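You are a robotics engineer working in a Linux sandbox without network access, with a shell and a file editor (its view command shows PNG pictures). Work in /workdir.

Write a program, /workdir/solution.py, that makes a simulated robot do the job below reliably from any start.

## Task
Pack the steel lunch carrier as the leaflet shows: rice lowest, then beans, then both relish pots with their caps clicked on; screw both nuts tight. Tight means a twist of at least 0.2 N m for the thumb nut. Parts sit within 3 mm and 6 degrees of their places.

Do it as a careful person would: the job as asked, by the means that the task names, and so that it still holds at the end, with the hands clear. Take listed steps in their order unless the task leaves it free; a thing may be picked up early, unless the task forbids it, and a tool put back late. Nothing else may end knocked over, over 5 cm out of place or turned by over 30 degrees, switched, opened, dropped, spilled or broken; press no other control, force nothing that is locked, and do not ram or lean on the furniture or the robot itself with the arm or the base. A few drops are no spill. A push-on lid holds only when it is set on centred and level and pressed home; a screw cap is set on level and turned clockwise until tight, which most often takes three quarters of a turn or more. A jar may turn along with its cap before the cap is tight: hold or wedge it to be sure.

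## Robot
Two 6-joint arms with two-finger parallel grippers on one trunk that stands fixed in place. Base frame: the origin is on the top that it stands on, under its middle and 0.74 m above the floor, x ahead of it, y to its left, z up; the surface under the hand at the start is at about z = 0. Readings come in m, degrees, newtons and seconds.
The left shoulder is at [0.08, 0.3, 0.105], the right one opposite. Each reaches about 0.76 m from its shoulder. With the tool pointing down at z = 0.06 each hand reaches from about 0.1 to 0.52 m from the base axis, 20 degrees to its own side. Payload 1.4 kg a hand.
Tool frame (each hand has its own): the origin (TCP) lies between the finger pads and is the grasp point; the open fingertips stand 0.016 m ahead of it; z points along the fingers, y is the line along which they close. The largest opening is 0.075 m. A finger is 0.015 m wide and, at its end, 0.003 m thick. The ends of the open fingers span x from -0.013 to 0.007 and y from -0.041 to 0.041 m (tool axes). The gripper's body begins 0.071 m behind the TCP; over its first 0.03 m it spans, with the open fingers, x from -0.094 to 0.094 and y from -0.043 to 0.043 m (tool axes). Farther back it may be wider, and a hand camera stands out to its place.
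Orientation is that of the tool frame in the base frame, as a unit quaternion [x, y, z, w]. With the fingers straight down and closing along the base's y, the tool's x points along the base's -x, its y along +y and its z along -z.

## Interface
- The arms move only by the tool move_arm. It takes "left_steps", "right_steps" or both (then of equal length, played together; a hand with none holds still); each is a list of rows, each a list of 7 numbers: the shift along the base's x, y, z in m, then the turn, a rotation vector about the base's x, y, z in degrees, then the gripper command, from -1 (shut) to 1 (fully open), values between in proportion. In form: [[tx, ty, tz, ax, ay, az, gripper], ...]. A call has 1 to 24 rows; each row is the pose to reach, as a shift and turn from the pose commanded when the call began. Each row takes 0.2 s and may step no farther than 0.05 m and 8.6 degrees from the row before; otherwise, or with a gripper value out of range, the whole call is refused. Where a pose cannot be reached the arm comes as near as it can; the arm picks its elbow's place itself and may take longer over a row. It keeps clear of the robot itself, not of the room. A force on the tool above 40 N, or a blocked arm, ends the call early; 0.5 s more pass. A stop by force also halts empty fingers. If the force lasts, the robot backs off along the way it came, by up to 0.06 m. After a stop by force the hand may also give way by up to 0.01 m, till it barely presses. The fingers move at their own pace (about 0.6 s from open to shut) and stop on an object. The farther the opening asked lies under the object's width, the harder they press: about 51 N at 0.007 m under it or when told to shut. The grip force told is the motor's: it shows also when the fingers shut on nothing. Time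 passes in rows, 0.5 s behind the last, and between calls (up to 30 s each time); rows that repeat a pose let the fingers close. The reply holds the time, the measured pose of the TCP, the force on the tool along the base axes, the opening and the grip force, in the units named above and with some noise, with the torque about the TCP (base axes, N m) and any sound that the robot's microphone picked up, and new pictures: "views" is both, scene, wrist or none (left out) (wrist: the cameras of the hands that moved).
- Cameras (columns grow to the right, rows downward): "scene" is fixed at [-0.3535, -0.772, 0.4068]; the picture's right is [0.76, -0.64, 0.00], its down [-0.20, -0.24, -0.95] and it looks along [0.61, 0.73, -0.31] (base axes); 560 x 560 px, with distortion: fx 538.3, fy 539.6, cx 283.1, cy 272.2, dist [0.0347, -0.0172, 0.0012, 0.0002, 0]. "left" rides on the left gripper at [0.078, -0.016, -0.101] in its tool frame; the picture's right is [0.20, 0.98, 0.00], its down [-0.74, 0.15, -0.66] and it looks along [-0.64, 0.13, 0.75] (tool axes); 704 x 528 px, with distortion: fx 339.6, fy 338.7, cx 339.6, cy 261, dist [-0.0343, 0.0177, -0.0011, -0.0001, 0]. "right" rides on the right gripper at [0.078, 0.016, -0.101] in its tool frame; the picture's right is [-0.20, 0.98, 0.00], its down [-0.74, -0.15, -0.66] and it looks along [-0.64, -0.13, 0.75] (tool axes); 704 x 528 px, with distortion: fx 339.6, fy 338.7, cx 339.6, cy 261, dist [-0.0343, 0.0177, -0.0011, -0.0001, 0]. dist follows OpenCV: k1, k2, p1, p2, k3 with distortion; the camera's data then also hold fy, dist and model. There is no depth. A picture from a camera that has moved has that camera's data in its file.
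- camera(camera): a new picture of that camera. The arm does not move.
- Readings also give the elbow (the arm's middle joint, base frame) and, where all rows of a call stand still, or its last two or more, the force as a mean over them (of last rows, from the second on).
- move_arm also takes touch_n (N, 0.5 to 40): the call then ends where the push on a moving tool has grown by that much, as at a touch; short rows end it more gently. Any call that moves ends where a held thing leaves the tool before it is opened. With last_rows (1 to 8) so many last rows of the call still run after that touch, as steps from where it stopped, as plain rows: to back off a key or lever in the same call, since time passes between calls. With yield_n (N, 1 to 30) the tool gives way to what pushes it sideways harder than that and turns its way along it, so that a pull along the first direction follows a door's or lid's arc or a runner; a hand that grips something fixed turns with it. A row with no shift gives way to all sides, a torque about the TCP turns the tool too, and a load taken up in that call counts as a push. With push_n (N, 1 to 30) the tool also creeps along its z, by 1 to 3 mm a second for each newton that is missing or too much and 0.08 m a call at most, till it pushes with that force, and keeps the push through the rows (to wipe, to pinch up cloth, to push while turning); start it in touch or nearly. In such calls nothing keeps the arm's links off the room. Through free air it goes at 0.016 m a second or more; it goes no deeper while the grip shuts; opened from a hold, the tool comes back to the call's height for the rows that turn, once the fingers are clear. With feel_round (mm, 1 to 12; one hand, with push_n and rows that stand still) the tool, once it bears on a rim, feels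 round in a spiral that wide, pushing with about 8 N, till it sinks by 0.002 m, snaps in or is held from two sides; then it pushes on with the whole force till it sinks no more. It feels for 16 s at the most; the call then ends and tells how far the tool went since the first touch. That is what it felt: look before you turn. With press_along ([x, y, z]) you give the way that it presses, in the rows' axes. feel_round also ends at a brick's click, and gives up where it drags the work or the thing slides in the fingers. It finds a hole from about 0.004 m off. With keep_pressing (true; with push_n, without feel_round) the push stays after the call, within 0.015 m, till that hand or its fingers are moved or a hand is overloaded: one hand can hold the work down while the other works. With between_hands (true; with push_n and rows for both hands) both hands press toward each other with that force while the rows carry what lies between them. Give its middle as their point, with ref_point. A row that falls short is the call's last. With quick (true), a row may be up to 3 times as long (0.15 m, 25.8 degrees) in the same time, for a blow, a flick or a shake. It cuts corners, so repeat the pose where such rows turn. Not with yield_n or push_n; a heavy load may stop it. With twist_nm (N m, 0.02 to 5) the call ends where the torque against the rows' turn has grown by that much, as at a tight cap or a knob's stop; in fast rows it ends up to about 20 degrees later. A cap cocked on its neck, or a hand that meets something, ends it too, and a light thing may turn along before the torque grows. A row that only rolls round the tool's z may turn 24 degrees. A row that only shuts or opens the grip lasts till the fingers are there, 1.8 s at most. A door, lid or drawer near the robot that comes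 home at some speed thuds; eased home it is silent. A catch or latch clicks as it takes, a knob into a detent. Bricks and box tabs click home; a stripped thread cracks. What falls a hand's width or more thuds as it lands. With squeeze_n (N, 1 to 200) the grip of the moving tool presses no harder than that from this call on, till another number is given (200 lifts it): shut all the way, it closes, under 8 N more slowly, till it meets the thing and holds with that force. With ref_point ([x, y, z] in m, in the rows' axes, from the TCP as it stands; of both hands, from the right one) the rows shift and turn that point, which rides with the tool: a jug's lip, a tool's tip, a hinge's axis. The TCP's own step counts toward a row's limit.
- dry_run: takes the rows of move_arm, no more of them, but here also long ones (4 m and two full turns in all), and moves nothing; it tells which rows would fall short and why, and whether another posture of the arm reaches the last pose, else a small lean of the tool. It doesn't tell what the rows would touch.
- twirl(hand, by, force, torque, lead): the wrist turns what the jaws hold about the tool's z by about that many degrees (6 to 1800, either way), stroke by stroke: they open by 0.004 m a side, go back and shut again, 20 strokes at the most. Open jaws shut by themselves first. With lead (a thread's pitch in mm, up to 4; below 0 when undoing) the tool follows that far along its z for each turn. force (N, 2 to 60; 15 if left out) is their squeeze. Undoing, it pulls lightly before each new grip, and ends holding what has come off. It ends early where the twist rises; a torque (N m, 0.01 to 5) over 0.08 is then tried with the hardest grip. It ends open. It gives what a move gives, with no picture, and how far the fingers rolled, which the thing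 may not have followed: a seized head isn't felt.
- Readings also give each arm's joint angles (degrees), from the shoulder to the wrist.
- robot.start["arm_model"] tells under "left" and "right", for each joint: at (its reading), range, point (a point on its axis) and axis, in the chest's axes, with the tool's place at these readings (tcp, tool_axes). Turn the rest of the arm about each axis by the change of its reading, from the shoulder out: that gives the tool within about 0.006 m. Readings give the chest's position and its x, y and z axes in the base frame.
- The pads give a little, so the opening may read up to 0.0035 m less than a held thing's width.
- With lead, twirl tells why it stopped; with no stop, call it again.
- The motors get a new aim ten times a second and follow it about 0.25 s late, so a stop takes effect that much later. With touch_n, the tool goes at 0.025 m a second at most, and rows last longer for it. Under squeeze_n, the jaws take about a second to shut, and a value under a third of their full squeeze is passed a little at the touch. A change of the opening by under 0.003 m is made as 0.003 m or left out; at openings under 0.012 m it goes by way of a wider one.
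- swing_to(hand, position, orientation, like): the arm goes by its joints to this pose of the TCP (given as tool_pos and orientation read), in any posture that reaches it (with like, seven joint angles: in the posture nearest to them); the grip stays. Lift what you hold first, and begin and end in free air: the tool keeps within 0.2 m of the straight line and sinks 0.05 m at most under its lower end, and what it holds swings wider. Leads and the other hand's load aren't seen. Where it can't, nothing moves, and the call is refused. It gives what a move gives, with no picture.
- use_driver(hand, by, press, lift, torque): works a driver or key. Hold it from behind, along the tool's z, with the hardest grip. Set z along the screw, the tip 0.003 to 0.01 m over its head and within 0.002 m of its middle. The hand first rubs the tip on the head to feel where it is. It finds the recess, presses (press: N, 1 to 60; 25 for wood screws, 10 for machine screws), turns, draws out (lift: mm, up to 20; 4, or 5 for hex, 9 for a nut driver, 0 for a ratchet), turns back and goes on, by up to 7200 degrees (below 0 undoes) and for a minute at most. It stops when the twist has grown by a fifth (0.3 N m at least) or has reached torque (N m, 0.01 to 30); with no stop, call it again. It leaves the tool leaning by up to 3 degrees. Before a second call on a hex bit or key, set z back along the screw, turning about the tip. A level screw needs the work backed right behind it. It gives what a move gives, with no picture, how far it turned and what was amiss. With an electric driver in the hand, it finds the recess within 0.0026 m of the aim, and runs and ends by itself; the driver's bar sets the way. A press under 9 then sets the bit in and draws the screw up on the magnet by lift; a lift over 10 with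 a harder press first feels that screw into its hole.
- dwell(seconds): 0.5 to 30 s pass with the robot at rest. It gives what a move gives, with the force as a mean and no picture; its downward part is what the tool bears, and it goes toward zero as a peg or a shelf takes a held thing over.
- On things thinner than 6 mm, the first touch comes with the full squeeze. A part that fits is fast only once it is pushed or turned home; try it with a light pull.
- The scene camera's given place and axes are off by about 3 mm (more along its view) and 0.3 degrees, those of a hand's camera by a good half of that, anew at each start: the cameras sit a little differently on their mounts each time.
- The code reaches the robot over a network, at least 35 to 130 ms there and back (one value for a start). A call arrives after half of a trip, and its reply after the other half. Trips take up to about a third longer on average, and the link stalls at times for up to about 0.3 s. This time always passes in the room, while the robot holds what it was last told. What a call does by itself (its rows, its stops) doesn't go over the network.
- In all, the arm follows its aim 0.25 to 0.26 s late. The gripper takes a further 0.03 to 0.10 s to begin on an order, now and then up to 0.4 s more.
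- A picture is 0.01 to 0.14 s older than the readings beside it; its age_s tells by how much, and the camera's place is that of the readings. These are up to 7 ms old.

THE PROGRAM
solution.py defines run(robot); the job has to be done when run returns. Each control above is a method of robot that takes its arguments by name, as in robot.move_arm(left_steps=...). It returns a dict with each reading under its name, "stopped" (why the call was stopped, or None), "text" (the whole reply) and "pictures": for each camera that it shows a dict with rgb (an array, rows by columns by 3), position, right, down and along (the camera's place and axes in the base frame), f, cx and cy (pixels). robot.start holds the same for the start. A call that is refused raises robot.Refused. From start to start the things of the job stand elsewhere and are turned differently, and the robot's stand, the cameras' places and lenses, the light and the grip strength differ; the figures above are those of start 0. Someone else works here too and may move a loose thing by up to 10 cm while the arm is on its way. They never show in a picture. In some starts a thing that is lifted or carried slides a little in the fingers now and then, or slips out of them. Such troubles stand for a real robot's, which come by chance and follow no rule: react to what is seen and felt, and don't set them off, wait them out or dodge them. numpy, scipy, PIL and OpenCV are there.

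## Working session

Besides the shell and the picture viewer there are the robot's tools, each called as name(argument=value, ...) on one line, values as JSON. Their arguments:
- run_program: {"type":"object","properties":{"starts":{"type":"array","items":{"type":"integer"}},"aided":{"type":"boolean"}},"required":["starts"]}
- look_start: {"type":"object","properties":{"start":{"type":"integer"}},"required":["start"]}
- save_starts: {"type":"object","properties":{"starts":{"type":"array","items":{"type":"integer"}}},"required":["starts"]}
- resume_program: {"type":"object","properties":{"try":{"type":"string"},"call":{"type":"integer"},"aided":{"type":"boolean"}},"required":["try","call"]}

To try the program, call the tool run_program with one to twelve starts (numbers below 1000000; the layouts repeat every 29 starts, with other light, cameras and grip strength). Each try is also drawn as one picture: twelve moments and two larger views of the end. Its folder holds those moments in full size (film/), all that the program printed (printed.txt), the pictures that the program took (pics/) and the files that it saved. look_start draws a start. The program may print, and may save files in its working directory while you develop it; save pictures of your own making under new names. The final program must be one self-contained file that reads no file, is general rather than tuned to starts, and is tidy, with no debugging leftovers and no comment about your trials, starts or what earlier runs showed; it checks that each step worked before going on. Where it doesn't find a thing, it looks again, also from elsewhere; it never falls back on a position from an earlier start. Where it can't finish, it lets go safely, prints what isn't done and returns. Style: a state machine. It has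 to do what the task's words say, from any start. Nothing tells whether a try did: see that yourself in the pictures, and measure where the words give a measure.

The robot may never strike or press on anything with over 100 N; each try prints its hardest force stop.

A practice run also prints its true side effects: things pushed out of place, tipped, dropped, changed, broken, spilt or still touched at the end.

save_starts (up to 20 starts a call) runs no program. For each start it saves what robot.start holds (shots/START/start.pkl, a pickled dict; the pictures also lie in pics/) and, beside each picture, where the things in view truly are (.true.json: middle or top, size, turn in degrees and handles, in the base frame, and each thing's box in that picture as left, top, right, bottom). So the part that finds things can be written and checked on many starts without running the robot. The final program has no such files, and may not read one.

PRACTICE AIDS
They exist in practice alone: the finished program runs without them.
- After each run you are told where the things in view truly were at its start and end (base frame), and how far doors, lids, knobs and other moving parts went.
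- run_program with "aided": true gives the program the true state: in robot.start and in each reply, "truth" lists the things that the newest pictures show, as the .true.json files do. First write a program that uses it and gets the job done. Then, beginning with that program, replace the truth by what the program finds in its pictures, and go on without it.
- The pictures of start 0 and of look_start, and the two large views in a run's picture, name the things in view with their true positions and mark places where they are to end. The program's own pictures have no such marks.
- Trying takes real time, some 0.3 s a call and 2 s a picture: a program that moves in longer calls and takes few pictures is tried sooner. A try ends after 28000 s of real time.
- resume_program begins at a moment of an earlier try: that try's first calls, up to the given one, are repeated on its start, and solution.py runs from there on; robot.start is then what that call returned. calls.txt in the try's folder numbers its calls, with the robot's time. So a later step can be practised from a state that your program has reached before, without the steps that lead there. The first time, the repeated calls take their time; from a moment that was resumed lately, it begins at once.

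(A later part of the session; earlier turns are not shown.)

```bash
cd /workdir/dev; cat src/e_survey.py; cat src/i_packer.py
```

```text
# ---------------------------------------------------------------- spotting things and calibrating on them

def thinned(outline, count):
    return outline[::max(1, len(outline) // count)]


def guesses(views, part, around, reach, most, turn):
    """Poses within reach and turn of the pose around at which this part may stand."""
    if part in TINS:
        rims = search(views, RIM[::3], around, reach, 3, apart=30, most=most + 4)
        return [T for rim, _ in rims for T, _ in search(views, join(RIM[::4], EARS), rim, 2, 2, np.arange(-87, 90, 3))]
    yaws = np.arange(-turn, turn + 1, 4) if part.period else (0,)
    return [T for T, _ in search(views, thinned(part.outline, 60), around, reach, 3, yaws, most=most + 2)]


def spot(views, part, around, reach, most=1, turn=16):
    """Standing things of this part within reach and turn of the pose around, the best supported first."""
    found = {}
    for T in guesses(views, part, around, reach, most, turn):
        thing = Thing(part, T)
        quality = fit(views, thing, (8, 6, 4, 3, 2, 2))
        if quality > part.least and all(norm(thing.at - other.at) > 18 or quality > found[other] for other in found):
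            found = {other: q for other, q in found.items() if norm(thing.at - other.at) > 18} | {thing: quality}
    return sorted(found, key=found.get, reverse=True)[:most]


def spot_fallen(view, part, around, reach):
    """Things of this part that have come to rest level, on a board or beside it, or askew, each with its support."""
    steepest = 28 if part in (LID, *TINS) else 6
    leans = [np.r_[Z * (lean / 2 - 2), rotation(Z * way * DEG) @ X * lean * DEG]
             for lean in range(10, steepest, 10) for way in range(0, 360, 60)]
    tries = [(-np.eye(6)[2] * drop, LEVEL, 0) for drop in (0, BOARD_TOP)]
    tries += [(lean, FALLEN, 0.12) for lean in (np.zeros(6), *leans)]
    found, blockers = [], view.blockers
    for T, (lean, spread, doubt) in itertools.product(guesses([view], part, around, reach, 3, part.period / 2), tries):
        thing = Thing(part, nudged(T, lean), spread)
        view.blockers = [*blockers, thing]
        quality = fit_alone(view, thing, (12, 9, 6, 4, 3, 2, 2))
        if tilt_of(thing.pose) < steepest and -3 < place(thing.pose, part.beads[:, :3])[:, 2].min() < 25:
            found.append((quality - doubt, thing))
    view.blockers = blockers
    return found


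def sifted(views, things, stock):
    """The things that all pictures support best: no two at one place, and no more of a part than its stock."""
    kept, quality = [], {thing: support(views, thing) for thing in things}
    for thing in sorted(things, key=quality.get, reverse=True):
        wanted = sum(other.part is thing.part for other in kept) < stock[thing.part]
        if wanted and quality[thing] > 0.6 * thing.part.least and all(norm(thing.at - other.at) > 20 for other in kept):
            kept.append(thing)
    return kept


def tin_likeness(views, tin):
    """How much a tin looks like the rice, bean and relish tin, by its filling and by its band."""
    band = ring(50.2, 13, ANY, 60, NEAR)
    filling = place(tin.pose, join(*[ring(radius, 33, ANY, radius) for radius in (10, 20, 30)])[:, :3])
    inside, outside = [np.ones((1, 3))], [np.ones((1, 3))]
    for view in views:
        points, pixels, _, seen = view.trace(band, tin.pose)
        seen &= (unit(view.eye - points) * (band[:, 6:9] @ tin.pose[:3, :3].T)).sum(-1) > 0.2
        outside.append(view.lookup(view.image, pixels[seen & view.unblocked(points)]))
        pixels = view.project(filling[~tin.hides(view.eye, filling)])
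        inside.append(view.lookup(view.image, pixels[view.lookup(view.clear, pixels) > 0]))
    red = np.median(unit(np.vstack(inside)) @ (X - Y))
    blue = np.median(unit(np.vstack(outside)) @ (Z - X))
    return dict(zip(TINS, (0.0, red - 0.22, blue - 0.1)))


def by_its_ears(view, T):
    """A tin's pose, turned where its ears clearly show elsewhere, and how well they show."""
    options = []
    for turn in range(-84, 90, 6):
        ears = Thing(Part("ears", EARS), T @ upright((0, 0, 0), turn), leeway(0.5, 0.3, 0.2, 3))
        options.append((fit_alone(view, ears, (8, 6, 4, 3, 2, 2)), ears.pose if turn else T, turn))
    say('   ears', [(round(float(q), 2), t) for q, _, t in options if q > 0.25 or not t])  #D
    quality, T, _ = max(options, key=lambda option: option[0] + 0.15 * (option[2] == 0))
    return T, quality


def first_sight(view, part, around, reach, most):
    """Things of this part in an uncalibrated arm's picture; the wrist's offset is tried out, then fitted."""
    chain, trials = view.chain, []
    for offset in (0, -3, 3, -6, 6, -9, 9):
        chain.calibration = np.eye(18)[3] * offset * DEG
        view.update()
        found = search([view], thinned(part.outline, 50), around, reach, 3.5, apart=40, most=most)
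        trials.append((sum(score for _, score in found), chain.calibration, found))
    _, chain.calibration, found = max(trials, key=lambda trial: trial[0])
    view.update()
    things = [Thing(part, T) for T, score in found if score > 0.5 * found[0][1]]
    calibrate([view], things, (12, 10, 8, 6, 4, 3, 2), 0)
    return [thing for thing in things if support([view], thing) > part.least]


def line_up(view, things):
    """Shift a new view so that the known things fall on their images."""
    shifts = np.array([(x, y, 0.0) for x in range(-21, 22, 3) for y in range(-21, 22, 3)])
    scores = sum(match([view], thinned(thing.outline, 60), thing.pose, shifts, 2.5) for thing in things)
    if np.max(scores) > 0.4:
        view.slack[:3] -= shifts[np.argmax(scores)]
        view.update()


def calibrate(views, things, reaches=(3, 2, 2), least=0.45):
    """Fit the arms' calibration and the things to all pictures in which these show where they are thought to be."""
    sightings = [(view, thing) for view in views for thing in things if support([view], thing) >= least]
    if sightings:
        adjust(sightings, reaches, list(dict.fromkeys(view.chain for view, _ in sightings)))
    for view in views:
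        view.update()


# ---------------------------------------------------------------- the job

@dataclass(eq=False)
class Step:
    """One part to pack, at a spot on what an earlier step packed (or on the frame).

    It begins to fit in at the height entry above its spot, with the points given by tips,
    and is brought there at the height over. A step that tightens names the step that set its nut on.
    """

    name: str
    side: str
    part: Part
    spot: tuple
    entry: float = 0.0
    over: float = 0.0
    on: "Step" = None
    tips: tuple = ((0, 0, 0),)
    tightens: "Step" = None
    thing: Thing = None
    done: bool = False


def leaflet():
    """The steps in the leaflet's order. One nut alone would lever the bar up, so both are run down before either is tightened."""
    def tin(part, level):
        z = PLATE_TOP + level * TIER
        return Step(part.name, "left", part, (0, 0, z), ROD_TOP - EAR_BOTTOM - z, ROD_TOP + 15 - z,
                    tips=[(side * ROD_X, 0, EAR_BOTTOM) for side in SIDES])

    def lid(step):
        over = max(ROD_TOP + 15 - step.spot[2] - LID_SEAT, 30)
        return Step(f"lid of the {step.name}", "left", LID, (0, 0, LID_SEAT), 9, over, step)

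    rice, beans, relish = (tin(part, level) for level, part in enumerate(TINS))
    places = dict(zip(("left", "right"), SIDES))
    pots = [Step(f"{name} relish pot", "right", POT, (side * SEAT_X, 0, SEAT_TOP), 3, 55, relish)
            for name, side in places.items()]
    caps = [Step(f"cap of the {pot.name}", "right", CAP, (0, 0, CAP_SEAT), 7, 38, pot) for pot in pots]
    bar = Step(BAR.name, "right", BAR, (0, 0, BAR_SEAT), ROD_TOP - BAR_SEAT, 33, tips=[(side * ROD_X, 0, 0) for side in SIDES])
    nuts = [Step(f"{name} thumb nut", "right", NUT, (side * ROD_X, 0, THREAD_START), 7, 21) for name, side in places.items()]
    twists = [Step(f"{word} of the {nut.name}", "right", NUT, (*nut.spot[:2], NUT_SEAT), tightens=nut)
              for word in ("tightening", "second tightening") for nut in nuts[::-1]]
    cutlery = [Step(part.name, "right", part, (side * SOCKET_X, SOCKET_Y, PLATE_TOP), SOCKET_TOP - PLATE_TOP, 70)
               for part, side in zip(CUTLERY, SIDES)]
    return [rice, lid(rice), beans, lid(beans), relish, *pots, *caps, lid(relish), bar, *nuts, *twists, *cutlery]


class Packer(Hands):
    """The state machine: each state does its part, checks it, and returns the next state."""

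    RESTS = {"left": ((250, 290, 170), -10, 10), "right": ((240, -330, 195), -10, 15)}
    MOST_TROUBLES = 20
    SIDESTEPS = [(0, 0, 0)] * 2 + [rotation(Z * angle * DEG) @ X * 1.6 for angle in (0, 120, 240, 180, 300, 60)]
    NUT_GAP, NUDGE, HOLD_DOWN, FIRM, TIGHT = 1.0, 4.0, 10.0, 0.25, 0.35

    def __init__(self, robot):
        super().__init__(robot)
        self.robot, self.steps, self.step, self.arm = robot, leaflet(), None, self.right
        self.hand = self.gripped = self.origin = self.spot = np.eye(4)
        self.aside = self.arc = None
        self.troubles = self.jams = self.regrips = self.firm_twists = 0
        self.failed, self.idle_twists = [], []

    def run(self, state):
        while state:
            say('>', state.__name__, self.robot.n)  #D
            try:
                state = state()
            except Exception as trouble:
                say(__import__('traceback').format_exc()) if not isinstance(trouble, Trouble) else 0  #D
                state = self.recover(trouble, state)

    def recover(self, trouble, state):
        """The state that mends a trouble; a refused call or a fit that breaks down counts as one."""
        print(f"{self.step.name if self.step else 'survey'}: {trouble}")
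        say('TROUBLE', trouble, self.robot.n)  #D
        self.troubles += 1
        if state in (self.give_up, self.finish):
            return self.finish if state == self.give_up else self.report
        if self.troubles > self.MOST_TROUBLES or state == self.look_round:
            return self.give_up
        if state == self.seek:
            return self.look_round
        if state == self.seek_carrier and not isinstance(trouble, Lost):
            return self.carry if self.arm.load else self.start_over
        if self.step is None:
            return self.survey_all
        mends = {Lost: self.leave_nut if self.step.tightens else self.seek,
                 Strayed: self.seek_stray, CarrierLost: self.seek_carrier, Stuck: self.back_off}
        if type(trouble) in mends:
            return mends[type(trouble)]
        if state == self.pick and not self.arm.load:
            self.failed.append(self.step.thing.pose @ self.hand)
        if state in (self.carry, self.put_aside, self.stand_up):
            self.failed.append(self.origin @ self.hand)
        return self.leave_nut if self.step.tightens else self.start_over

    # ---- helpers

    @property
    def base(self):
        return self.step.on.thing if self.step.on else self.frame

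    @property
    def seat(self):
        """The pose at which the step's thing is to end."""
        return self.base.pose @ self.spot

    def goal(self, height=0.0):
        """The hand's pose with the load this high above its seat; after a jam, a little to one side."""
        sidestep = self.SIDESTEPS[self.jams % len(self.SIDESTEPS)]
        return shifted(self.seat, Z * height + sidestep) @ inverse(self.arm.hold)

    def misses(self, height):
        return self.arm.miss(self.goal(height), place(self.arm.hold, self.step.tips))

    @property
    def standoff(self):
        """How high the load is above its seat."""
        return self.misses(0)[:, 2].mean()

    def near_seat(self, *but):
        """The obstacles round the step's seat."""
        return self.obstacles(*but, {CAP: self.base, NUT: self.frame}.get(self.step.part))

    def at_seat(self, thing, within=12):
        return norm((thing.at - self.seat[:3, 3])[:2]) < within

    def sits(self, thing):
        standoff = (place(thing.pose, self.step.tips) - place(self.seat, self.step.tips))[:, 2].max()
        turn = norm(between(self.seat, thing.pose)[3:])
        return self.at_seat(thing, 3) and standoff < (1.5 if thing.part is NUT else 3) and turn < 6 * DEG

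    def check_hold(self):
        """One picture tells poorly how a small round part has slid, so that is gripped anew; each time more is put up with."""
        slide = between(self.gripped, self.arm.hold) / (1 + self.regrips / 2)
        unseen = self.step.part is not POT and self.arm.hold_quality < 0.35 / (1 + self.regrips)
        if self.step.part in (POT, CAP, NUT) and (unseen or norm(slide[:3]) > 1.8 or norm(slide[3:]) > 2.5 * DEG):
            self.regrips += 1
            raise Trouble(f"the {self.step.part.name} has slid in the fingers")

    def rest(self, arm):
        self.go(arm, arm.leaned(hand_pose(*self.RESTS[arm.side])))

    def see_packed(self):
        """Whether the step's thing shows at or just above its seat."""
        thing, fits = self.step.thing, []
        last = thing.pose
        thing.pose, thing.outline = self.seat, thing.part.outline
        view = self.see_carrier(self.arm, self.base)
        if thing.part in (NUT, *CUTLERY):
            seated, astray = leeway(0.7, 1, 1, 3), leeway(1, 4, 4, 4)
        else:
            seated, astray = leeway(1.5, 1, 1, 0.3), leeway(4, 4, 4, 4)
        for height, spread, bonus in ((0, seated, 0.12), (0, astray, 0), (6, astray, 0)):
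            thing.expect(raised(self.seat, height), spread)
            quality = fit_alone(view, thing, self.NEARING[1:])
            fits.append(((quality + bonus) * (bonus > 0 or thing.at[2] > self.seat[2, 3] - 1.5), thing.pose))
        quality, thing.pose = max(fits, key=lambda option: option[0])
        if thing.part in TINS:
            thing.pose, _ = by_its_ears(view, thing.pose)
        say('  PLACED', self.step.name, [round(float(q), 2) for q, _ in fits], between(self.seat, thing.pose) * D6, truth(self, thing)); drawn(view, [thing], f'q{self.robot.n}')  #D
        if quality < 0.4:
            thing.pose = last
        return quality >= 0.4

    # ---- states: the survey and the choice of a step

    def survey_all(self):
        self.forget(self.troubles)
        self.survey_board()
        self.survey_frame(self.left)
        self.rest(self.left)
        self.go(self.right, self.right.leaned(hand_pose((380, -290, 190), 0, 15)))
        self.survey_tray()
        self.survey_frame(self.right)
        return self.next_step

    def next_step(self):
        checkpoint(self)  #D
        step = next((step for step in self.steps if not step.done), None)
        if step is None:
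            return self.finish
        say('=====', step.name)  #D
        self.step, self.spot, self.failed = step, pose(step.spot), []
        self.troubles = self.jams = self.regrips = self.firm_twists = 0
        if step.tightens:
            step.thing = step.tightens.thing
        return self.start_over

    def start_over(self):
< truncated lines 309-338 >
...lf.failed.clear()
        raise Trouble(f"the {step.name} cannot be gripped")

    def pick(self):
        arm, thing, grip = self.arm, self.step.thing, GRIPS[self.step.thing.part]
        arm.opening = grip.opening
        self.go(arm, arm.eased(raised(thing.pose @ self.hand, 30)))
        self.see_loose(arm, thing)
        self.take(arm, thing, self.hand)
        self.gripped = arm.hold
        if self.at_seat(thing):
            self.lift(arm, raised(arm.pose, max(self.seat[2, 3] + self.step.entry + 12 - thing.at[2], 10)))
        else:
            self.origin = thing.pose
            self.lift(arm, drawn_up(arm, thing.part, arm.pose @ arm.hold, inverse(arm.hold), grip.lift))
        self.check_hold()
        if self.aside is not None:
            return self.put_aside
        return self.stand_up if thing.part in TOPPLED.values() else self.carry

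    def put_aside(self):
        self.stand(self.arm, self.aside, self.hand)
        return self.choose

    def stand_up(self):
        """Set a toppled thing down so nearly upright that it falls onto its foot, and see where it is then."""
        hand = self.arm.load.part.righting @ self.hand
        self.stand(self.arm, self.free_spot(self.arm, self.arm.load, [hand]), hand)
        return self.look_round

    def put_back(self):
        """Stand the load where it was taken, or else at a free spot, to grip it anew."""
        arm = self.arm
        if self.at_seat(arm.load):
            self.rise()
        rating, spot = turns(arm, arm.load.part, self.origin, self.hand, self.obstacles(arm.load))[0]
        if arm.load.part not in CUTLERY and (rating <= 0 or tilt_of(spot) > 3):
            spot = self.free_spot(arm, arm.load, [self.hand])
        self.stand(arm, spot, self.hand)
        return self.choose

    # ---- states: setting it in

    def carry(self):
        """Bring the load over its seat, turned the way that suits the arm best."""
        step, arm = self.step, self.arm
        seat, hand, obstacles = self.base.pose @ pose(step.spot), inverse(arm.hold), self.near_seat(step.thing)
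        if step.part is NUT:
            self.arc = widest_arc(arm, seat[:3, 3] + Z * (NUT_SEAT - THREAD_START), hand, obstacles)
            rating, seat = 0, upright(seat[:3, 3], self.arc[0])
        else:
            rating, seat = turns(arm, step.part, seat, hand, obstacles, (0, min(step.entry + 15, step.over)))[0]
        say('  carry', rating)  #D
        if rating < -3:
            raise Trouble(f"the {step.name} has slid in the fingers")
        self.spot = inverse(self.base.pose) @ seat
        self.go(arm, arm.leaned(self.goal(step.over)))
        self.see_carrier(arm, self.base)
        self.check_hold()
        return self.line_up

    def line_up(self):
        """Take a second look where that shows more, and settle just above where the load fits in."""
        step, arm = self.step, self.arm
        if step.part is BAR:
            above = self.goal(step.over)
            aside = 22 * above[:3, 1] * -np.sign(arm.chain.mount[1, 3]) + 20 * np.cross(Z, above[:3, 1])
            arm.move(above, arm.leaned(shifted(above, aside)), step=15)
            self.see_carrier(arm, self.base)
            arm.move(self.goal(step.over - 3), step=12)
        elif step.part in (*TINS, LID):
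            arm.move(self.goal(step.entry + 12), step=15)
            self.see_carrier(arm, self.base)
        arm.move(self.goal(step.entry + 4), step=12)
        arm.settle(self.goal(step.entry + 4), 0.6, place(arm.hold, step.tips), 14)
        say('  set', self.misses(step.entry + 4).ravel())  #D
        if norm(self.misses(step.entry + 4)).max() > 3.5:
            raise Stuck(f"something is in the way of the {step.name}")
        return self.lower

    def lower(self):
        """Let the load down and press it lightly home; the arm's lag tells where it stands on something."""
        step, arm = self.step, self.arm
        arm.heard = ""
        for number, height in enumerate(np.arange(step.entry - 12, 4, -16)):
            arm.move(self.goal(height), step=6 if number else 3, touching=True)
            say('  down', height, self.misses(height).ravel(), force(arm))  #D
            if self.misses(height)[:, 2].mean() > 6:
                raise Stuck(f"the {step.name} does not go in")
        arm.move(self.goal(-2), step=3, touching=True)
        say('  push', self.misses(0).ravel(), force(arm))  #D
        if self.standoff > (3.2 if step.part in (CAP, *CUTLERY) else 2):
            self.feel_in()
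        for push in (4, 8):
            if self.standoff > 1.5:
                arm.press(-Z * push, place(arm.hold, Z * 8))
                say('  push', self.misses(0).ravel(), force(arm))  #D
        say('  down 0', self.misses(0).ravel(), force(arm))  #D
        if self.standoff > (1.8 + self.jams / 4 if step.part is NUT else 3.5):
            raise Stuck(f"the {step.name} does not go home")
        return {CAP: self.press_cap, NUT: self.run_nut_down}.get(step.part, self.release)

    def feel_in(self):
        """Rub the load round a growing spiral, under a light push, until all its tips have sunk in."""
        arm, sunk = self.arm, self.standoff - 2.2 * len(self.step.tips)
        arm.force, arm.force_point = -Z * 2, place(arm.hold, Z * 8)
        for laps in np.arange(0, 3, 1 / 12).reshape(-1, 3):
            middle = self.goal(self.standoff)
            arm.move(*[shifted(middle, rotation(Z * lap * 360 * DEG) @ X * (1.5 + lap)) for lap in laps], touching=True)
            say('  feel', laps[-1], self.misses(0).ravel(), force(arm))  #D
            if self.standoff < max(sunk, 1):
                break

    def rise(self):
        """Draw the load straight up out of its seat."""
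        arm = self.arm
        arm.force = Z * GRIPS[self.step.part].weight
        depth = self.step.entry - self.standoff
        if depth > -5:
            arm.move(raised(arm.pose, max(depth + 2, 0)), arm.leaned(raised(arm.pose, depth + 10), 1), step=8, touching=True)

    def back_off(self):
        self.rise()
        self.jams += 1
        return {2: self.seek_carrier, 0: self.put_back}.get(self.jams % len(self.SIDESTEPS), self.carry)

    def press_cap(self):
        """Press the cap harder and harder until it snaps on."""
        arm = self.arm
        arm.grip(0, squeeze_n=45)
        for push in range(12, 40, 3):
            pressed = arm.press(-Z * push, place(arm.hold, Z * 8))
            say('  press', push, self.misses(0).ravel(), force(arm), arm.width)  #D
            if "snap" in arm.heard or not pressed:
                break
        arm.relax()
        return self.release

    def release(self):
        self.let_go(self.arm)
        if self.step.part in (POT, CAP):
            self.arm.move(self.arm.leaned(raised(self.arm.pose, self.step.over - 20), 1), step=15)
        return self.inspect

    def inspect(self):
        """See that the thing sits in its seat; one that does not is taken up again."""
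        step, arm, thing = self.step, self.arm, self.step.thing
        shows = self.see_packed()
        if not (shows and self.sits(thing)):
            unwound = turned_about(thing.at, Z * 25 * DEG * np.sign(arm.q[5] * arm.chain.axes[0, 2]))
            self.go(arm, arm.leaned(unwound @ raised(arm.pose, 15)))
            if not (self.see_packed() or shows):
                raise Lost(f"the {step.part.name} does not show in its place")
        if step.part is NUT and thing not in self.packed:
            self.packed.append(thing)
        if step.part is CAP and "snap" not in arm.heard:
            raise Trouble(f"the {step.name} has not clicked")
        if step.part is not CAP and not self.sits(thing):
            raise Trouble(f"the {step.part.name} does not sit in its place")
        play = (thing.at - self.seat[:3, 3]) * vec(1, 1, 0) * (step.part in (LID, POT))
        thing.pose = shifted(self.base.pose @ pose(self.spot[:3, 3]), play)
        if thing not in self.packed:
            self.packed.append(thing)
        step.done = True
        return self.next_step

    # ---- states: the nuts

    def grasp_nut(self):
        """Grip a nut that is on its rod, at the beginning of a stroke."""
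        arm, nut = self.arm, self.step.thing
        self.hand = GRIPS[NUT].hands()[self.troubles % len(GRIPS[NUT].pitches)]
        self.arc = widest_arc(arm, place(self.frame.pose, (*self.step.spot[:2], NUT_SEAT)), self.hand, self.near_seat(nut))
        arm.opening = GRIPS[NUT].opening
        self.go(arm, arm.leaned(raised(upright(nut.at, self.arc[0]) @ self.hand, 25)))
        view = self.see_carrier(arm, self.frame)
        nut.expect(upright(nut.at, self.arc[0]), leeway(1, 0.5, 0.05, 0.05))
        quality = fit_alone(view, nut, self.NEARING[2:])
        say('  nut', quality, between(nut.expected, nut.pose) * D6, self.arc)  #D
        if quality < 0.8 * NUT.least:
            raise CarrierLost("the nut does not show on its rod")
        self.take(arm, nut, self.hand)
        return self.tighten_nut if self.step.tightens else self.run_nut_down

    def stroke(self, axis, first, last, pace, **options):
        """Swing the hand round a nut's axis, by pace degrees a row; tells whether it ran without a stop by twist."""
        yaws = np.linspace(first, last, int(np.ceil(abs(last - first) / pace)) + 1)[1:]
        hands = [upright(axis, yaw) @ inverse(self.arm.hold) for yaw in (*yaws, last)]
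        ran = self.arm.move(*hands, touching=not self.arm.opening, **options)
        if not ran and "torque" not in (self.arm.reply["stopped"] or ""):
            raise Trouble("the hand was stopped while it turned the nut")
        return ran

    def grip_anew(self, axis, yaw, squeeze):
        self.arm.grip(GRIPS[NUT].opening)
        self.stroke(axis, yaw, self.arc[0], 5.5)
        self.arm.grip(0, squeeze_n=squeeze)

    def run_nut_down(self):
        """Press the nut into its thread, and turn it down to just above the bar, or until a stroke is stopped twice."""
        arm, (first, last) = self.arm, self.arc
        start = min(self.step.thing.at[2] - self.frame.at[2], THREAD_START)
        axis = np.r_[(arm.pose @ arm.hold)[:2, 3], self.frame.at[2] + start]
        degrees = max(start - NUT_SEAT - self.NUT_GAP, 0.1) / THREAD_LEAD * 360
        count = int(np.ceil(degrees / (first - last)))
        last = first - degrees / count
        say('  run down', self.arc, start, count)  #D
        self.spot = pose((*self.step.spot[:2], NUT_SEAT + self.NUT_GAP))
        for number in range(count):
            if number:
                self.grip_anew(axis, last, GRIPS[NUT].squeeze)
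            arm.force = -Z * 3 * (number < 2)
            ran = self.stroke(axis, first, last, 5.5, twist_nm=0.2)
            if not ran:
                reached = last + np.clip(wrap(yaw_of(arm.pose @ arm.hold) - last), 5, first - last)
                ran = self.stroke(axis, reached, last, 3, twist_nm=0.2)
            say('   stroke', number, between(upright(axis, last), arm.pose @ arm.hold) * D6, arm.twist, arm.width) if number % 5 == 0 or not ran else 0  #D
            if not ran:
                break
            self.idle_twists.append(arm.twist)
            if arm.force.any():
                arm.relax()
            axis[2] -= THREAD_LEAD * (first - last) / 360
        return self.release

    def tighten_nut(self):
        """Turn the nut by small steps until it has borne the full twist once, or a firm one several times.

        Both count beyond the arm's own friction; much more would make the fingers ride over the nut's lobes
        and slide down it. A push on the nut keeps the carrier from turning along.
        """
        arm, (first, last) = self.arm, self.arc
        axis = np.r_[(arm.pose @ arm.hold)[:2, 3], self.step.thing.at[2]]
        friction = np.clip(np.median(self.idle_twists or [0]), 0.04, 0.08)
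        yaws = np.arange(first, last - 1, -self.NUDGE)
        arm.grip(0, squeeze_n=200)
        for _ in range(int(4 * 360 / (first - last))):
            arm.press(-Z * self.HOLD_DOWN, place(arm.hold, Z * 8))
            height = self.standoff
            for yaw, onward in zip(yaws, yaws[1:]):
                axis[2] = max(axis[2] - THREAD_LEAD * self.NUDGE / 360, self.seat[2, 3])
                ran = self.stroke(axis, yaw, onward, 3, twist_nm=self.TIGHT + 0.1)
                say('   twist', _, yaw, ran, between(upright(axis, onward), arm.pose @ arm.hold) * D6, arm.twist, force(arm), arm.width, arm.reply['right_finger_force'])  #D
                twist, slid = arm.twist - friction, self.standoff < height - 2.2
                self.firm_twists += twist > self.FIRM
                if not ran or twist > self.TIGHT or self.firm_twists >= (2 if slid else 6):
                    return self.release
                if slid:
                    raise Trouble("the fingers slide down the nut")
            arm.relax()
            self.grip_anew(axis, yaws[-1], 200)
        raise Trouble("the nut does not get tight")

    # ---- states: mending and ending

    def seek(self):
        """The step's thing was moved or has left the fingers; near its seat it may have fallen into it."""
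        arm, thing = self.arm, self.step.thing
        thing.outline = thing.part.outline
        if arm.load:
            self.let_go(arm)
        side = np.sign(arm.chain.foot[1])
        viewpoints = (self.goal(self.step.over + 15), hand_pose(self.frame.at + vec(0, side * 140, 205), -side * 75, 10))
        for viewpoint in viewpoints if self.at_seat(thing, 60) else ():
            if self.gets_to(arm, arm.leaned(viewpoint)) and self.see_packed():
                return self.inspect
        return self.look_round

    def leave_nut(self):
        """Let go of a nut that is down on the bar but not known to be tight, to grip it anew."""
        if self.arm.load:
            self.let_go(self.arm)
        self.step.thing.pose = self.seat
        return self.start_over

    def look_round(self):
        self.find(self.arm, self.step.thing)
        return self.start_over

    def seek_stray(self):
        self.find(self.arm, self.strays[-1])
        return self.start_over

    def seek_carrier(self):
        self.find_carrier(self.arm)
        if self.arm.load:
            return self.carry
        if self.step.thing and self.step.thing not in self.packed:
            self.step.thing.pose = self.seat
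        return self.start_over

    def give_up(self):
        """Set down what is in the hand."""
        if self.arm.load:
            if self.step.thing in self.packed or self.at_seat(self.arm.load) and self.standoff < self.step.entry:
                self.let_go(self.arm)
            else:
                self.put_back()
        return self.finish

    def finish(self):
        self.rest(self.arm)
        return self.report

    def report(self):
        missing = [step.name for step in self.steps if not step.done]
        print("Not done: " + ", ".join(missing) if missing else "The lunch carrier is packed.")
        say('END', missing)  #D
```

```bash
cd /workdir/dev; grep -n -i "spoon\|fork\|CUTLERY\|BLOCK" src/b_shapes.py src/g_grips.py src/d_arm.py; cat v2.py | head -60; ls ../runs/072_start165/pics | sort -n | tail -40 | tr '\n' ' '
```

```text
src/b_shapes.py:152:def cutlery_part(name, tone, head):
src/b_shapes.py:187:SPOON = cutlery_part("spoon", RED, lens(15, 22.6, 118.5, 1.1, 32))
src/b_shapes.py:188:FORK = cutlery_part("fork", BLUE, join(line((-10, 0, 108.4), (10, 0, 108.4), ANY, 6), *[
src/b_shapes.py:191:CUTLERY = (SPOON, FORK)
src/b_shapes.py:192:BLOCK_EDGES = join(*[plate(41, 15.5, 0, Z * z, ANY, 8) for z in (5, 30)])[:, :3]
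src/g_grips.py:46:         SPOON: Grip([(Z * 120, 0)], 110, (15, 8, 22), 18, (0.3, 12), 0.2, lift=45),
src/g_grips.py:47:         FORK: Grip([(Z * 120, 0)], 110, (15, 22, 30, 8), 18, (0.3, 12), 0.2, lift=45)}
src/g_grips.py:81:    """The hand that holds a part this high above pose T; cutlery is turned in its hole as far as the joints need."""
src/g_grips.py:82:    if part not in CUTLERY:
src/g_grips.py:103:        rated = turns(arm, thing.part, thing.pose, hand, obstacles(thing), (0, 10 if thing.part in (POT, *CUTLERY) else 30))
# offline: load the sources, plus drawing helpers
import pickle,os,sys,glob,json,time
for _f in ('a_geometry','b_shapes','c_vision'): exec(compile(open(f'/workdir/dev/src/{_f}.py').read(),_f,'exec'))
np.set_printoptions(precision=2,suppress=True,linewidth=220)
NOM={'left':pose((77.7,-16.1,-101.1),rotation(vec(-34.35,-27.95,74.71)*DEG)),'right':pose((77.6,16.1,-101.0),rotation(vec(-29.51,-36.23,96.83)*DEG))}
def mkview(d,side,chain,hide=True):
    q=chain.solve(read_pose(d,side),np.array(d[side+'_joint angles'])[chain.real]*DEG,False)
    v=View(d['pictures'][side],chain,q,d[side+'_width']*1000); v.rgb=d['pictures'][side]['rgb']; v.d=d
    return v.hide_hand() if hide else v
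def draw(v,things,sc=2,crop=None,reach=3,mask=False,gamma=.7):
    im=(255*np.clip(v.image[:,:,::-1]*.8,0,1)**gamma).astype(np.uint8)
    if mask: im[v.clear==0]=im[v.clear==0]*[1,.7,.7]
    im=cv2.resize(im,None,fx=sc,fy=sc,interpolation=cv2.INTER_CUBIC); U=[]
    for t in things:
        P,off,n,w=v.measure(t.outline,t.pose,reach); uv=v.project(P); U.append(uv)
        for u,o,ww in zip(uv,off,w):
            cv2.circle(im,tuple(((u+.5)*sc*16-8).astype(int)),18,(0,255,0) if ww>.5 and abs(o)<.7 else (0,255,255) if ww>.3 and abs(o)<1.5 else (255,0,255),-1,cv2.LINE_AA,4)
    if crop and len(np.vstack(U)):
        c=(np.median(np.vstack(U),0)*sc).astype(int); im=cv2.getRectSubPix(im,(crop,crop),(float(c[0]),float(c[1])))
    return im[::-1,::-1].copy()
def sheet(ims,cols,out='/tmp/m.png',labels=None):
    H=max(i.shape[0] for i in ims);W=max(i.shape[1] for i in ims)
    ims=[cv2.copyMakeBorder(i,0,H-i.shape[0],0,W-i.shape[1],0) for i in ims]
    for i,l in zip(ims,labels if labels is not None else []): cv2.putText(i,str(l),(4,16),0,.55,(0,255,255),1,cv2.LINE_AA)
    while len(ims)%cols: ims.append(np.zeros_like(ims[0]))
    cv2.imwrite(out,np.vstack([np.hstack(ims[i:i+cols]) for i in range(0,len(ims),cols)]))
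def shots():
    for s in sorted(map(int,os.listdir('/workdir/shots'))):
        f=f'/workdir/shots/{s}/start.pkl'
        if os.path.exists(f): yield s,pickle.load(open(f,'rb'))
def fit_params(G,keys,items,reach=2.5,damp=1.,free=None):
    """items: list of (view,thing,builder(G,view)->outline). One Gauss-Newton step on shape parameters, things' twists marginalised."""
    K=len(keys); th=list(dict.fromkeys(t for _,t,_ in items)); N=K+6*len(th)
    H=np.diag(np.concatenate([np.full(K,damp)]+[t.spread**-2. for t in th])); g=np.zeros(N); R=[]
    for v,t,b in items:
        t.outline=b(G,v); off,w,J=edge_terms(v,t,reach)
        if not len(off): continue
        _,uv,n,seen=v.trace(t.outline,t.pose)
        Jk=np.stack([((v.trace(b({**G,k:G[k]+.01},v),t.pose)[1]-uv)*n).sum(1)[seen]/.01 for k in keys],1)
        Jf=np.c_[Jk,J[:,:6]]; ix=np.r_[np.arange(K),K+6*th.index(t)+np.arange(6)]; w=w/(1+(off/(reach/3))**2)**2
        H[np.ix_(ix,ix)]+=(Jf.T*w)@Jf; g[ix]+=(Jf.T*w)@off; R.append(off[w>0])
    x=np.linalg.solve(H,g)
    for i,k in enumerate(keys): G[k]+=x[i]
    for i,t in enumerate(th): t.pose=nudged(t.pose,x[K+6*i:K+6*i+6])
    for v,t,b in items: t.outline=b(G,v)
    return np.median(abs(np.concatenate(R)))
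def showG(G,keys=None): print({k:round(float(G[k]),2) for k in (keys or G)})
def mkchain(st,side):
    c=Chain(st,side); m0=c.mount; find_mount(mkview(st,side,c,False)); return c
def joint(G,keys,items,chains,reaches,expected,damp=.3):
    views=list(dict.fromkeys(v for v,_,_ in items)); things=list(dict.fromkeys(t for _,t,_ in items))
    owners=views+things+list(chains)+['G']; spreads=[VIEW_SLACK]*len(views)+[t.spread for t in things]+[c.SPREAD for c in chains]+[np.full(len(keys),1/damp)]
    ends=np.cumsum([len(s) for s in spreads]); slots={o:np.arange(e-len(s),e) for o,s,e in zip(owners,spreads,ends)}; st=np.concatenate(spreads)**-2.
    for reach in reaches:
        strain=np.concatenate([v.slack for v in views]+[between(expected.setdefault(t,t.pose),t.pose) for t in things]+[c.calibration for c in chains]+[np.zeros(len(keys))])
        var={}
        for b in set(b for _,_,b in items):
            o=b(G); var[b]=(o,[(i,p) for i,p in ((i,b({**G,k:G[k]+.01})) for i,k in enumerate(keys)) if p.shape==o.shape and abs(p-o).max()>0])
        terms=[]
        for v,t,b in items:
858_right.json 858_right.png 861_right.json 861_right.png 874_right.json 874_right.png 878_right.json 878_right.png 887_right.json 887_right.png 891_right.json 891_right.png 901_right.json 901_right.png 905_right.json 905_right.png 908_right.json 908_right.png 911_right.json 911_right.png 914_right.json 914_right.png 917_right.json 917_right.png 920_right.json 920_right.png 924_right.json 924_right.png 927_right.json 927_right.png 930_right.json 930_right.png 934_right.json 934_right.png 937_right.json 937_right.png 940_right.json 940_right.png 944_right.json 944_right.png 
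```

```bash
cd /workdir/dev; sed -n 145,200p src/b_shapes.py; sed -n 192,226p src/i_packer.py; sed -n 1,125p src/g_grips.py; R=../runs/072_start165/pics; ls $R | sort -n | head -30 | tr '\n' ' '; cat $R/905_right.json; python3 mont.py /tmp/m.png 2 1.0 $R/878_right.png $R/887_right.png $R/905_right.png $R/914_right.png
```

```text
                   ring(49.33, 44.5, ANY, 40, (1, 0), swell=-0.87), ring(47.7, 2.2, ANY, 40, (1, 0), swell=2.5),
                   ring(49.33, 44.5, ANY, 40, (-1, 1), swell=0.87), ring(47.7, 2.2, ANY, 40, (-1, -1), swell=-2.5),
                   shaft((0, 0, 4), (0, 0, 42), 50, ANY, 6))
    return Part(f"toppled {name}", moved(outline, on_its_side), period=360, least=0.45,
                righting=turned_about(-Y * 48, X * 55 * DEG) @ inverse(on_its_side))


def cutlery_part(name, tone, head):
    neck = [line((side * 3.2, 0, 82), (side * 3.2, 0, 96), ANY, 4) for side in SIDES]
    handle = join(shaft((0, 0, 44), (0, 0, 74), 4.8, tone, 14), ring(3.6, 76.4, tone, 16, FAR, swell=1))
    return Part(name, join(handle, *neck, head), period=180,
                foot=(shaft((0, 0, 3), (0, 0, 44), 4.8, ANY, 10), ring(4.8, 0, ANY, 24, NEAR)),
                unseen=[(0, 0, z, 4.8) for z in range(5, 44, 6)])


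BANDS = {"rice tin": unit(vec(1, 0.3, -1)), "bean tin": RED, "relish tin": unit(vec(-0.3, -1, 0.7))}
RICE, BEANS, RELISH = TINS = tuple(itertools.starmap(tin_part, BANDS.items()))
TOPPLED_TINS = tuple(itertools.starmap(toppled_tin, BANDS.items()))
LID = Part("lid", join(ring(52.13, 11.9, STEEL, 80), ring(44.4, 11.9, ANY, 60), drum(8.9, 0.8, 10.4, -BRIGHT, 20)),
           51.3, 11.3, hollow=True)
POT = Part("relish pot", join(ring(13.8, 24.5, RED, 36), ring(19, 0, WHITE, 36, NEAR), shaft((0, 0, 0), (0, 0, 17), 19, WHITE, 5),
                              ring(19, 17.6, WHITE, 36, (1, 0.4)), ring(16.3, 23.4, WHITE, 36, (-1, -0.4))), 15, 22)
CAP = Part("cap", drum(18.9, 0, 8.7, ORANGE, 44), 18, 8)
NUT = Part("thumb nut", join(drum(12.7, 4, 16, BLACK, 36), ring(2.9, 16, -BRIGHT, 14)), 11, 15, least=0.45)
GRIP_ENDS = join(*[ring(5.1, z, BLACK, count, (0, 1), swell=1.58, arc=arc)
                   for z, count, arc in ((16.5, 6, (-85, -25)), (16.5, 6, (25, 85)), (-16.5, 8, (110, 250)))])
HALF_BAR = join(moved(GRIP_ENDS, pose(Z * GRIP_HEIGHT, rotation(Y * 90 * DEG))),
                line((-16, 0, GRIP_HEIGHT), (16, 0, GRIP_HEIGHT), BLACK, 8, 6.67),
                ring(3.59, 5.1, ANY, 18, x=ROD_X), ring(2.58, 5.1, ANY, 12, (1, -0.5), x=26),
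                shaft((26, 0, 18), (26, 0, 29), 3, ANY, 3), line((-75, 10.1, 0), (75, 10.1, 0), ANY, 14, facing=Y - Z))
BAR = Part("carrying bar", join(plate(75, 10.1, 0, (0, 0, 5.1), ANY, 5.3), HALF_BAR, moved(HALF_BAR, upright((0, 0, 0), 180))),
           period=180, unseen=[(side * 26, 0, z, 3.5) for side in SIDES for z in range(8, 40, 4)],
           screens=[((0, 0, 2.5), (74.5, 9.6, 2.2)), ((0, 0, GRIP_HEIGHT), (16, 4.5, 4.5)),
                    *[((side * 26, 0, 23), (1.6, 1.6, 16)) for side in SIDES]])
TOPPLED_BAR = Part("toppled bar", join(
    line((74.6, -1, 19.6), (-74.6, -1, 19.6), STEEL, 22), line((-74.6, -7.1, 19), (74.6, -7.1, 19), STEEL, 22),
    *[line((side * 74.6, -4 - side * 2, 19.4), (side * 74.6, -4 + side * 2, 19.4), STEEL, 3) for side in SIDES],
    *[shaft((side * 26, -16, 9.3), (side * 26, -30, 7.9), 2.6, STEEL, 6) for side in SIDES],
    shaft((-15, -39.6, 6.4), (15, -39.6, 6.4), 6.4, BLACK, 10)),
    period=360, least=0.6, unseen=[(x, y, 0.2, 0) for x in range(-72, 73, 8) for y in (1, -5)],
    righting=turned_about(-Y * 10, X * 25 * DEG) @ inverse(pose(Z * 10.5, rotation(X * 95.7 * DEG))))
TOPPLED = dict(zip((BAR, *TINS), (TOPPLED_BAR, *TOPPLED_TINS)))
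SPOON = cutlery_part("spoon", RED, lens(15, 22.6, 118.5, 1.1, 32))
FORK = cutlery_part("fork", BLUE, join(line((-10, 0, 108.4), (10, 0, 108.4), ANY, 6), *[
    join(shaft((side * 9.8, 0, 99), (side * 9.8, 0, 137), 1.3, ANY, 8), line((side * 4, 0, 98.3), (side * 10, 0, 98.3), ANY, 3))
    for side in SIDES]))
CUTLERY = (SPOON, FORK)
BLOCK_EDGES = join(*[plate(41, 15.5, 0, Z * z, ANY, 8) for z in (5, 30)])[:, :3]
FRAME = Part("frame", join(plate(80, 70.5, 20.7, (0, 14.1, 5.1), ANY, 6.1), *[
    join(drum(8.06, 5.1, SOCKET_TOP, tone, 16, side * SOCKET_X, SOCKET_Y),
         ring(5.16, SOCKET_TOP, -BRIGHT, 14, x=side * SOCKET_X, y=SOCKET_Y),
         shaft((side * ROD_X, 0, 6), (side * ROD_X, 0, 126), 2.95, ANY, 20),
         shaft((side * ROD_X, 0, 126), (side * ROD_X, 0, 155), 2.95, ANY, 12),
         shaft((side * ROD_X, 0, 157), (side * ROD_X, 0, ROD_TOP - 1), 2.8, ANY, 4))
    for side, tone in zip(SIDES, (RED, BLUE))]), period=360)

        return self.start_over

    def start_over(self):
        """Get the step's arm ready with an empty hand, and the other one out of its way."""
        arm = getattr(self, self.step.side)
        if arm is not self.arm:
            self.rest(self.arm)
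        self.arm = arm
        if arm.load:
            return self.release if self.at_seat(arm.load) and self.standoff < 4 else self.put_back
        return self.grasp_nut if self.step.part is NUT and self.step.thing in self.packed else self.choose

    # ---- states: taking a thing

    def choose(self):
        """Choose the thing and the grip; a thing that cannot be gripped well where it stands is moved first."""
        step, arm = self.step, self.arm
        things = [step.thing] if step.thing else [t for t in self.things if t.part in forms(step.part) and t not in self.packed]
        things.sort(key=lambda thing: norm(thing.at - self.seat[:3, 3]))
        part = things[0].part
        if part in TOPPLED.values():
            hands = GRIPS[part].hands()
        else:
            hands = suited_hands(arm, part, self.seat, self.near_seat(*things), (0, min(step.entry + 15, step.over)))
        nearest_first = sorted(things, key=lambda thing: norm(thing.at - arm.chain.foot))
        ways = [(things, hands)] + [([thing], spare_hands(part)) for thing in nearest_first if hands and part not in CUTLERY]
        for least, (choice, poses) in itertools.product((2.5, -2), ways):
            with contextlib.suppress(Trouble):
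                thing, hand = first_grasp(arm, choice, poses, self.obstacles, self.failed, least)
                self.aside = None if poses is hands else self.free_spot(arm, thing, (hand, hands[0]))
                step.thing, self.hand = thing, hand
                return self.pick
        self.failed.clear()
        raise Trouble(f"the {step.name} cannot be gripped")



# ---------------------------------------------------------------- choosing a grip

def pinch(point, yaw, pitch, floor):
    """The hand that pinches a part at point, with its fingertips at the height floor."""
    return hand_pose(point, yaw, pitch) @ pose((0, 0, (point[2] - floor - 16.5) / np.cos(pitch * DEG)))


@dataclass
class Grip:
    """Where and how a part is held: the opening before, the widths while held, its weight, and how far out the wrist may go."""

    spots: list
    floor: float
    pitches: tuple
    opening: float
    widths: tuple
    weight: float
    squeeze: float = 200.0
    lift: float = 30.0
    reach: float = np.inf

    def hands(self, pitches=()):
        return [pinch(point, yaw, pitch, self.floor) for pitch in pitches or self.pitches for point, yaw in self.spots]


def wall_spots(turns_, sides):
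    """Places on a tin's rim, to the right (1) or left (-1) of its ears' line, turned this far round it."""
    return [(place(upright((0, 0, 41), side * turn), -side * Y * RIM_RADIUS), side * turn) for turn in turns_ for side in sides]


def wall_grip(weight):
    """Held by its right wall, a tin leaves the frame in the camera's sight."""
    return Grip(wall_spots((12, -12, 24), (1,)), 36, (28, 34, 37), 18, (0.6, 6), weight)


GRIPS = {RICE: wall_grip(2.5), BEANS: wall_grip(2.5), RELISH: wall_grip(1.2),
         LID: Grip([(Z * 6.5, 0)], 2.2, (12, 20, 28, 35), 30, (13, 20), 0.5),
         POT: Grip([(Z * 12, 0)], 8, (0, 5, 35, 30, 40), 45, (33, 40), 0.3, squeeze=25),
         CAP: Grip([(Z * 5.5, 0)], 2, (8, 3, 32, 26), 45, (33, 40), 0.05, squeeze=20),
         BAR: Grip([((-7, 0, GRIP_HEIGHT), 0)], 27, (28, 20, 35), 28, (9, 16), 0.9),
         TOPPLED_BAR: Grip([((0, -26, 8), 90)], 1.5, (35, 27, 19), 72, (53, 62), 0.9, reach=345),
         **{tin: Grip([(Z * 92, 0), (Z * 92, 180)], 80, (0, 12, 24, -12), 72, (40, 50), 2) for tin in TOPPLED_TINS},
         NUT: Grip([(Z * 11, 0)], 4, (20, 16, 24, 12), 33, (21, 28), 0.1, squeeze=30),
         SPOON: Grip([(Z * 120, 0)], 110, (15, 8, 22), 18, (0.3, 12), 0.2, lift=45),
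         FORK: Grip([(Z * 120, 0)], 110, (15, 22, 30, 8), 18, (0.3, 12), 0.2, lift=45)}


def spare_hands(part):
    """Hand poses that serve only to move a part that stands close to the arm's foot, or lies the wrong way round."""
    grip = replace(GRIPS[part], spots=wall_spots((12, -12, 45, -45), SIDES)) if part in TINS else GRIPS[part]
    if part is TOPPLED_BAR:
        return [pinch(point, side * yaw, pitch, grip.floor)
                for pitch in (0, 12, 24, -12) for point, yaw in grip.spots for side in SIDES]
    hands = grip.hands((0, -12, -17, -22, -27))
    return hands + [shifted(hand, 4 * X) for hand in hands if part in (POT, CAP, NUT)]


def ease(arm, grip, T, obstacles, heights):
    """How far a hand pose, raised to these heights, keeps from the joints' limits, the robot's body and the obstacles."""
    least = 9.0
    for above in (raised(T, height) for height in heights):
        q = arm.solve(above)
        least = min(least, arm.chain.margin(q), grip.reach - norm(arm.wrist_offset(above)[:2]))
        if least < -6:
            return -np.inf
        gaps = [arm.clearance(above, opening, obstacles) for opening in (grip.opening, np.mean(grip.widths))]
        least = min(least, 0.6 * arm.room(q), 1.5 * min(gaps))
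    return least - abs(q[5]) / 4


def turns(arm, part, T, hand, obstacles, heights=(0, 30)):
    """The turns that leave a part at pose T the same, each with its ease for this hand pose, the easiest first."""
    poses = [T @ upright((0, 0, 0), turn) for turn in np.arange(0, 360, part.period or 8)]
    rated = [(ease(arm, GRIPS[part], turned @ hand, obstacles, heights), turned) for turned in poses]
    return sorted(rated, key=lambda option: -option[0])


def drawn_up(arm, part, T, hand, height):
    """The hand that holds a part this high above pose T; cutlery is turned in its hole as far as the joints need."""
    if part not in CUTLERY:
        return arm.eased(raised(T @ hand, height))
    poses = [raised(T @ upright((0, 0, 0), angle) @ hand, height) for angle in (0, 15, -15, 30, -30, 45, -45, 60, -60)]
    return next((above for above in poses if arm.margin(above) > 4), poses[0])


def suited_hands(arm, part, T, obstacles, heights):
    """The hand poses that suit a part's goal nearly as well as any does, the best first."""
    rated = [(min(turns(arm, part, T, hand, obstacles, heights)[0][0], 5.5), hand) for hand in GRIPS[part].hands()]
    rated.sort(key=lambda option: -option[0])
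    say('  suited', [(round(e, 1), round(180 - tilt_of(h))) for e, h in rated[:5]])  #D
    return [hand for rating, hand in rated if rating > max(rated[0][0] - 1.5, -2)]


def first_grasp(arm, things, hands, obstacles, failed, least):
    """A thing, turned as it is to be taken, and the first of these hand poses with which the arm gets at it."""
    def fresh(T):
        return all(norm(between(T, old) * vec(1, 1, 1, 60, 60, 60)) > 6 for old in failed)

    options = []
    for hand, thing in itertools.product(hands, things):
        rated = turns(arm, thing.part, thing.pose, hand, obstacles(thing), (0, 10 if thing.part in (POT, *CUTLERY) else 30))
        options += [(rating, thing, T, hand) for rating, T in rated if fresh(T @ hand)][:3]
        if any(option[0] > 5.5 for option in options):
            break
    options = sorted(options, key=lambda option: -option[0])[:8]
    for spare, (rating, thing, T, hand) in itertools.product((6, 2), options):
        if rating > least and arm.margin(T @ hand) > 0.7 and arm.allows(T @ hand, spare):
            say('  grasp', thing.part.name, rating, T[:3, 3], 'pitch', 180 - tilt_of(hand), 'yaw', wrap(heading((T @ hand)[:3, 1]) - 90))  #D
            thing.pose = T
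            return thing, hand
    raise Trouble("no grip gets at it")


def widest_arc(arm, nut, hand, obstacles):
    """The first and last yaw of the longest clockwise stroke with this hand pose, for a nut that ends at this point."""
    def free(yaw):
        return ease(arm, GRIPS[NUT], upright(nut, yaw) @ hand, obstacles, (-1, 14)) > 2.5

    run = max([list(run) for usable, run in itertools.groupby(range(220, -140, -5), free) if usable], key=len, default=[])
    if len(run) < 8:
        raise Trouble("the hand has no room to turn the nut")
    spare = max(len(run) - 25, 0) // 2
    return run[spare], run[-1 - spare]
000_left.json 000_left.png 000_right.json 000_right.png 000_scene.json 000_scene.png 003_left.json 003_left.png 007_left.json 007_left.png 011_left.json 011_left.png 015_left.json 015_left.png 019_left.json 019_left.png 026_right.json 026_right.png 030_right.json 030_right.png 034_right.json 034_right.png 038_right.json 038_right.png 042_right.json 042_right.png 048_left.json 048_left.png 057_left.json 057_left.png {"position": [0.3304, -0.3021, 0.2284], "right": [0.9951, 0.0486, 0.086], "down": [-0.0528, -0.4755, 0.8781], "along": [0.0836, -0.8784, -0.4706], "f": 339.6, "cx": 339.6, "cy": 261.0, "fy": 338.7, "dist": [-0.0343, 0.0177, -0.0011, -0.0001, 0], "model": "radial", "age_s": 0.094}
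```

View /tmp/m.png

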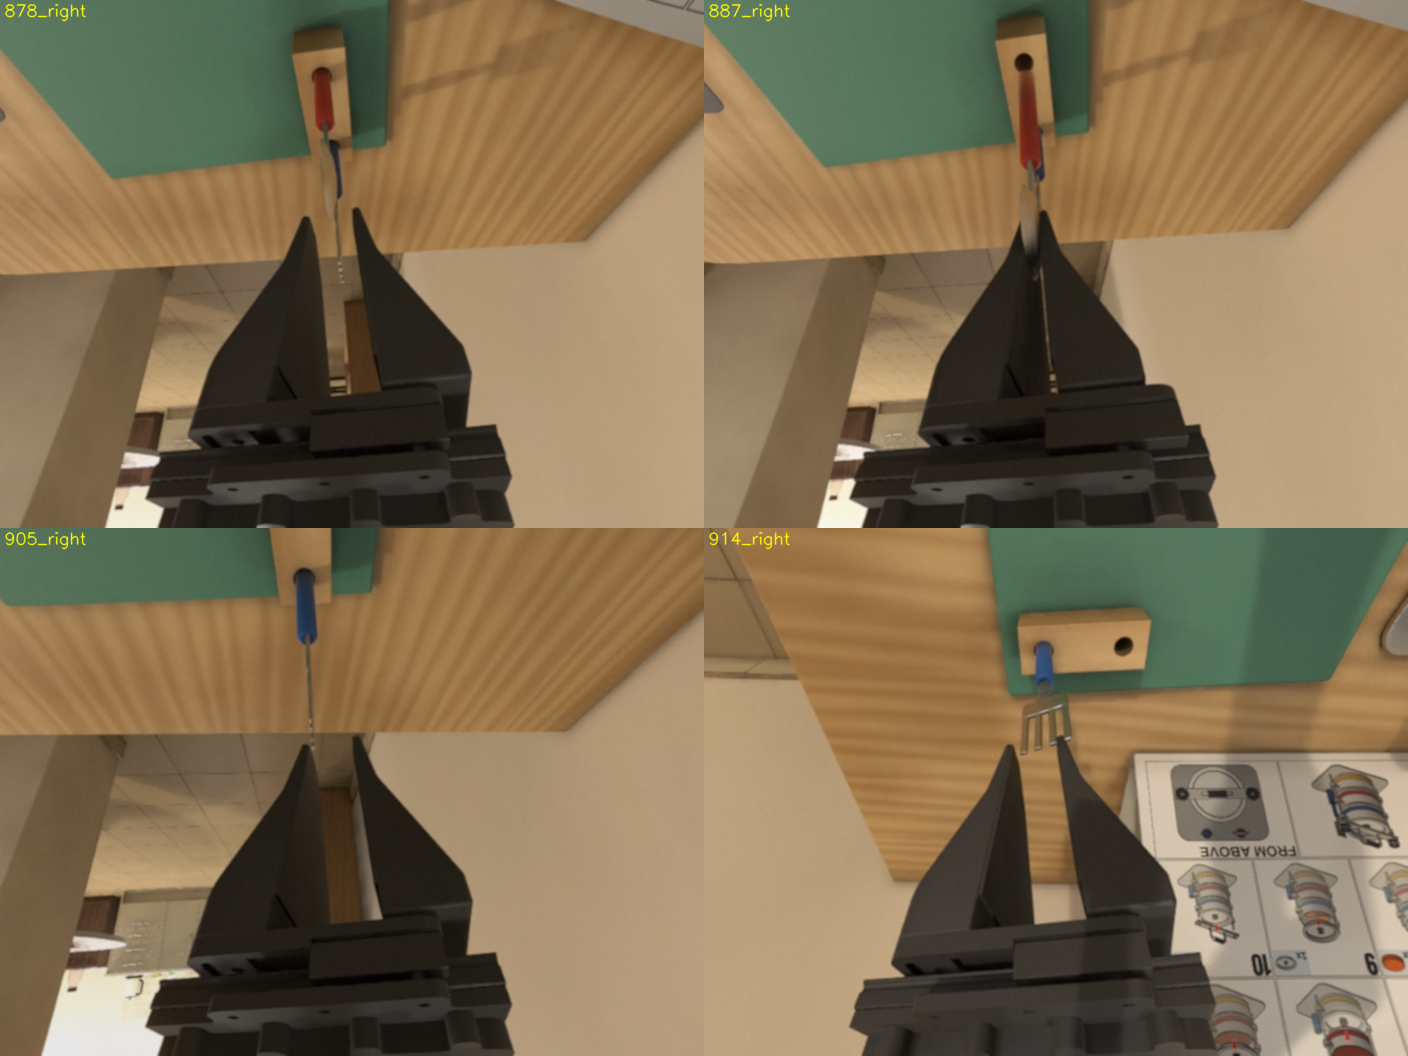

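save_starts(starts=[165])

```text
shots/165: start.pkl, pics/000_scene.true.json, pics/000_right.true.json, pics/000_left.true.json
```

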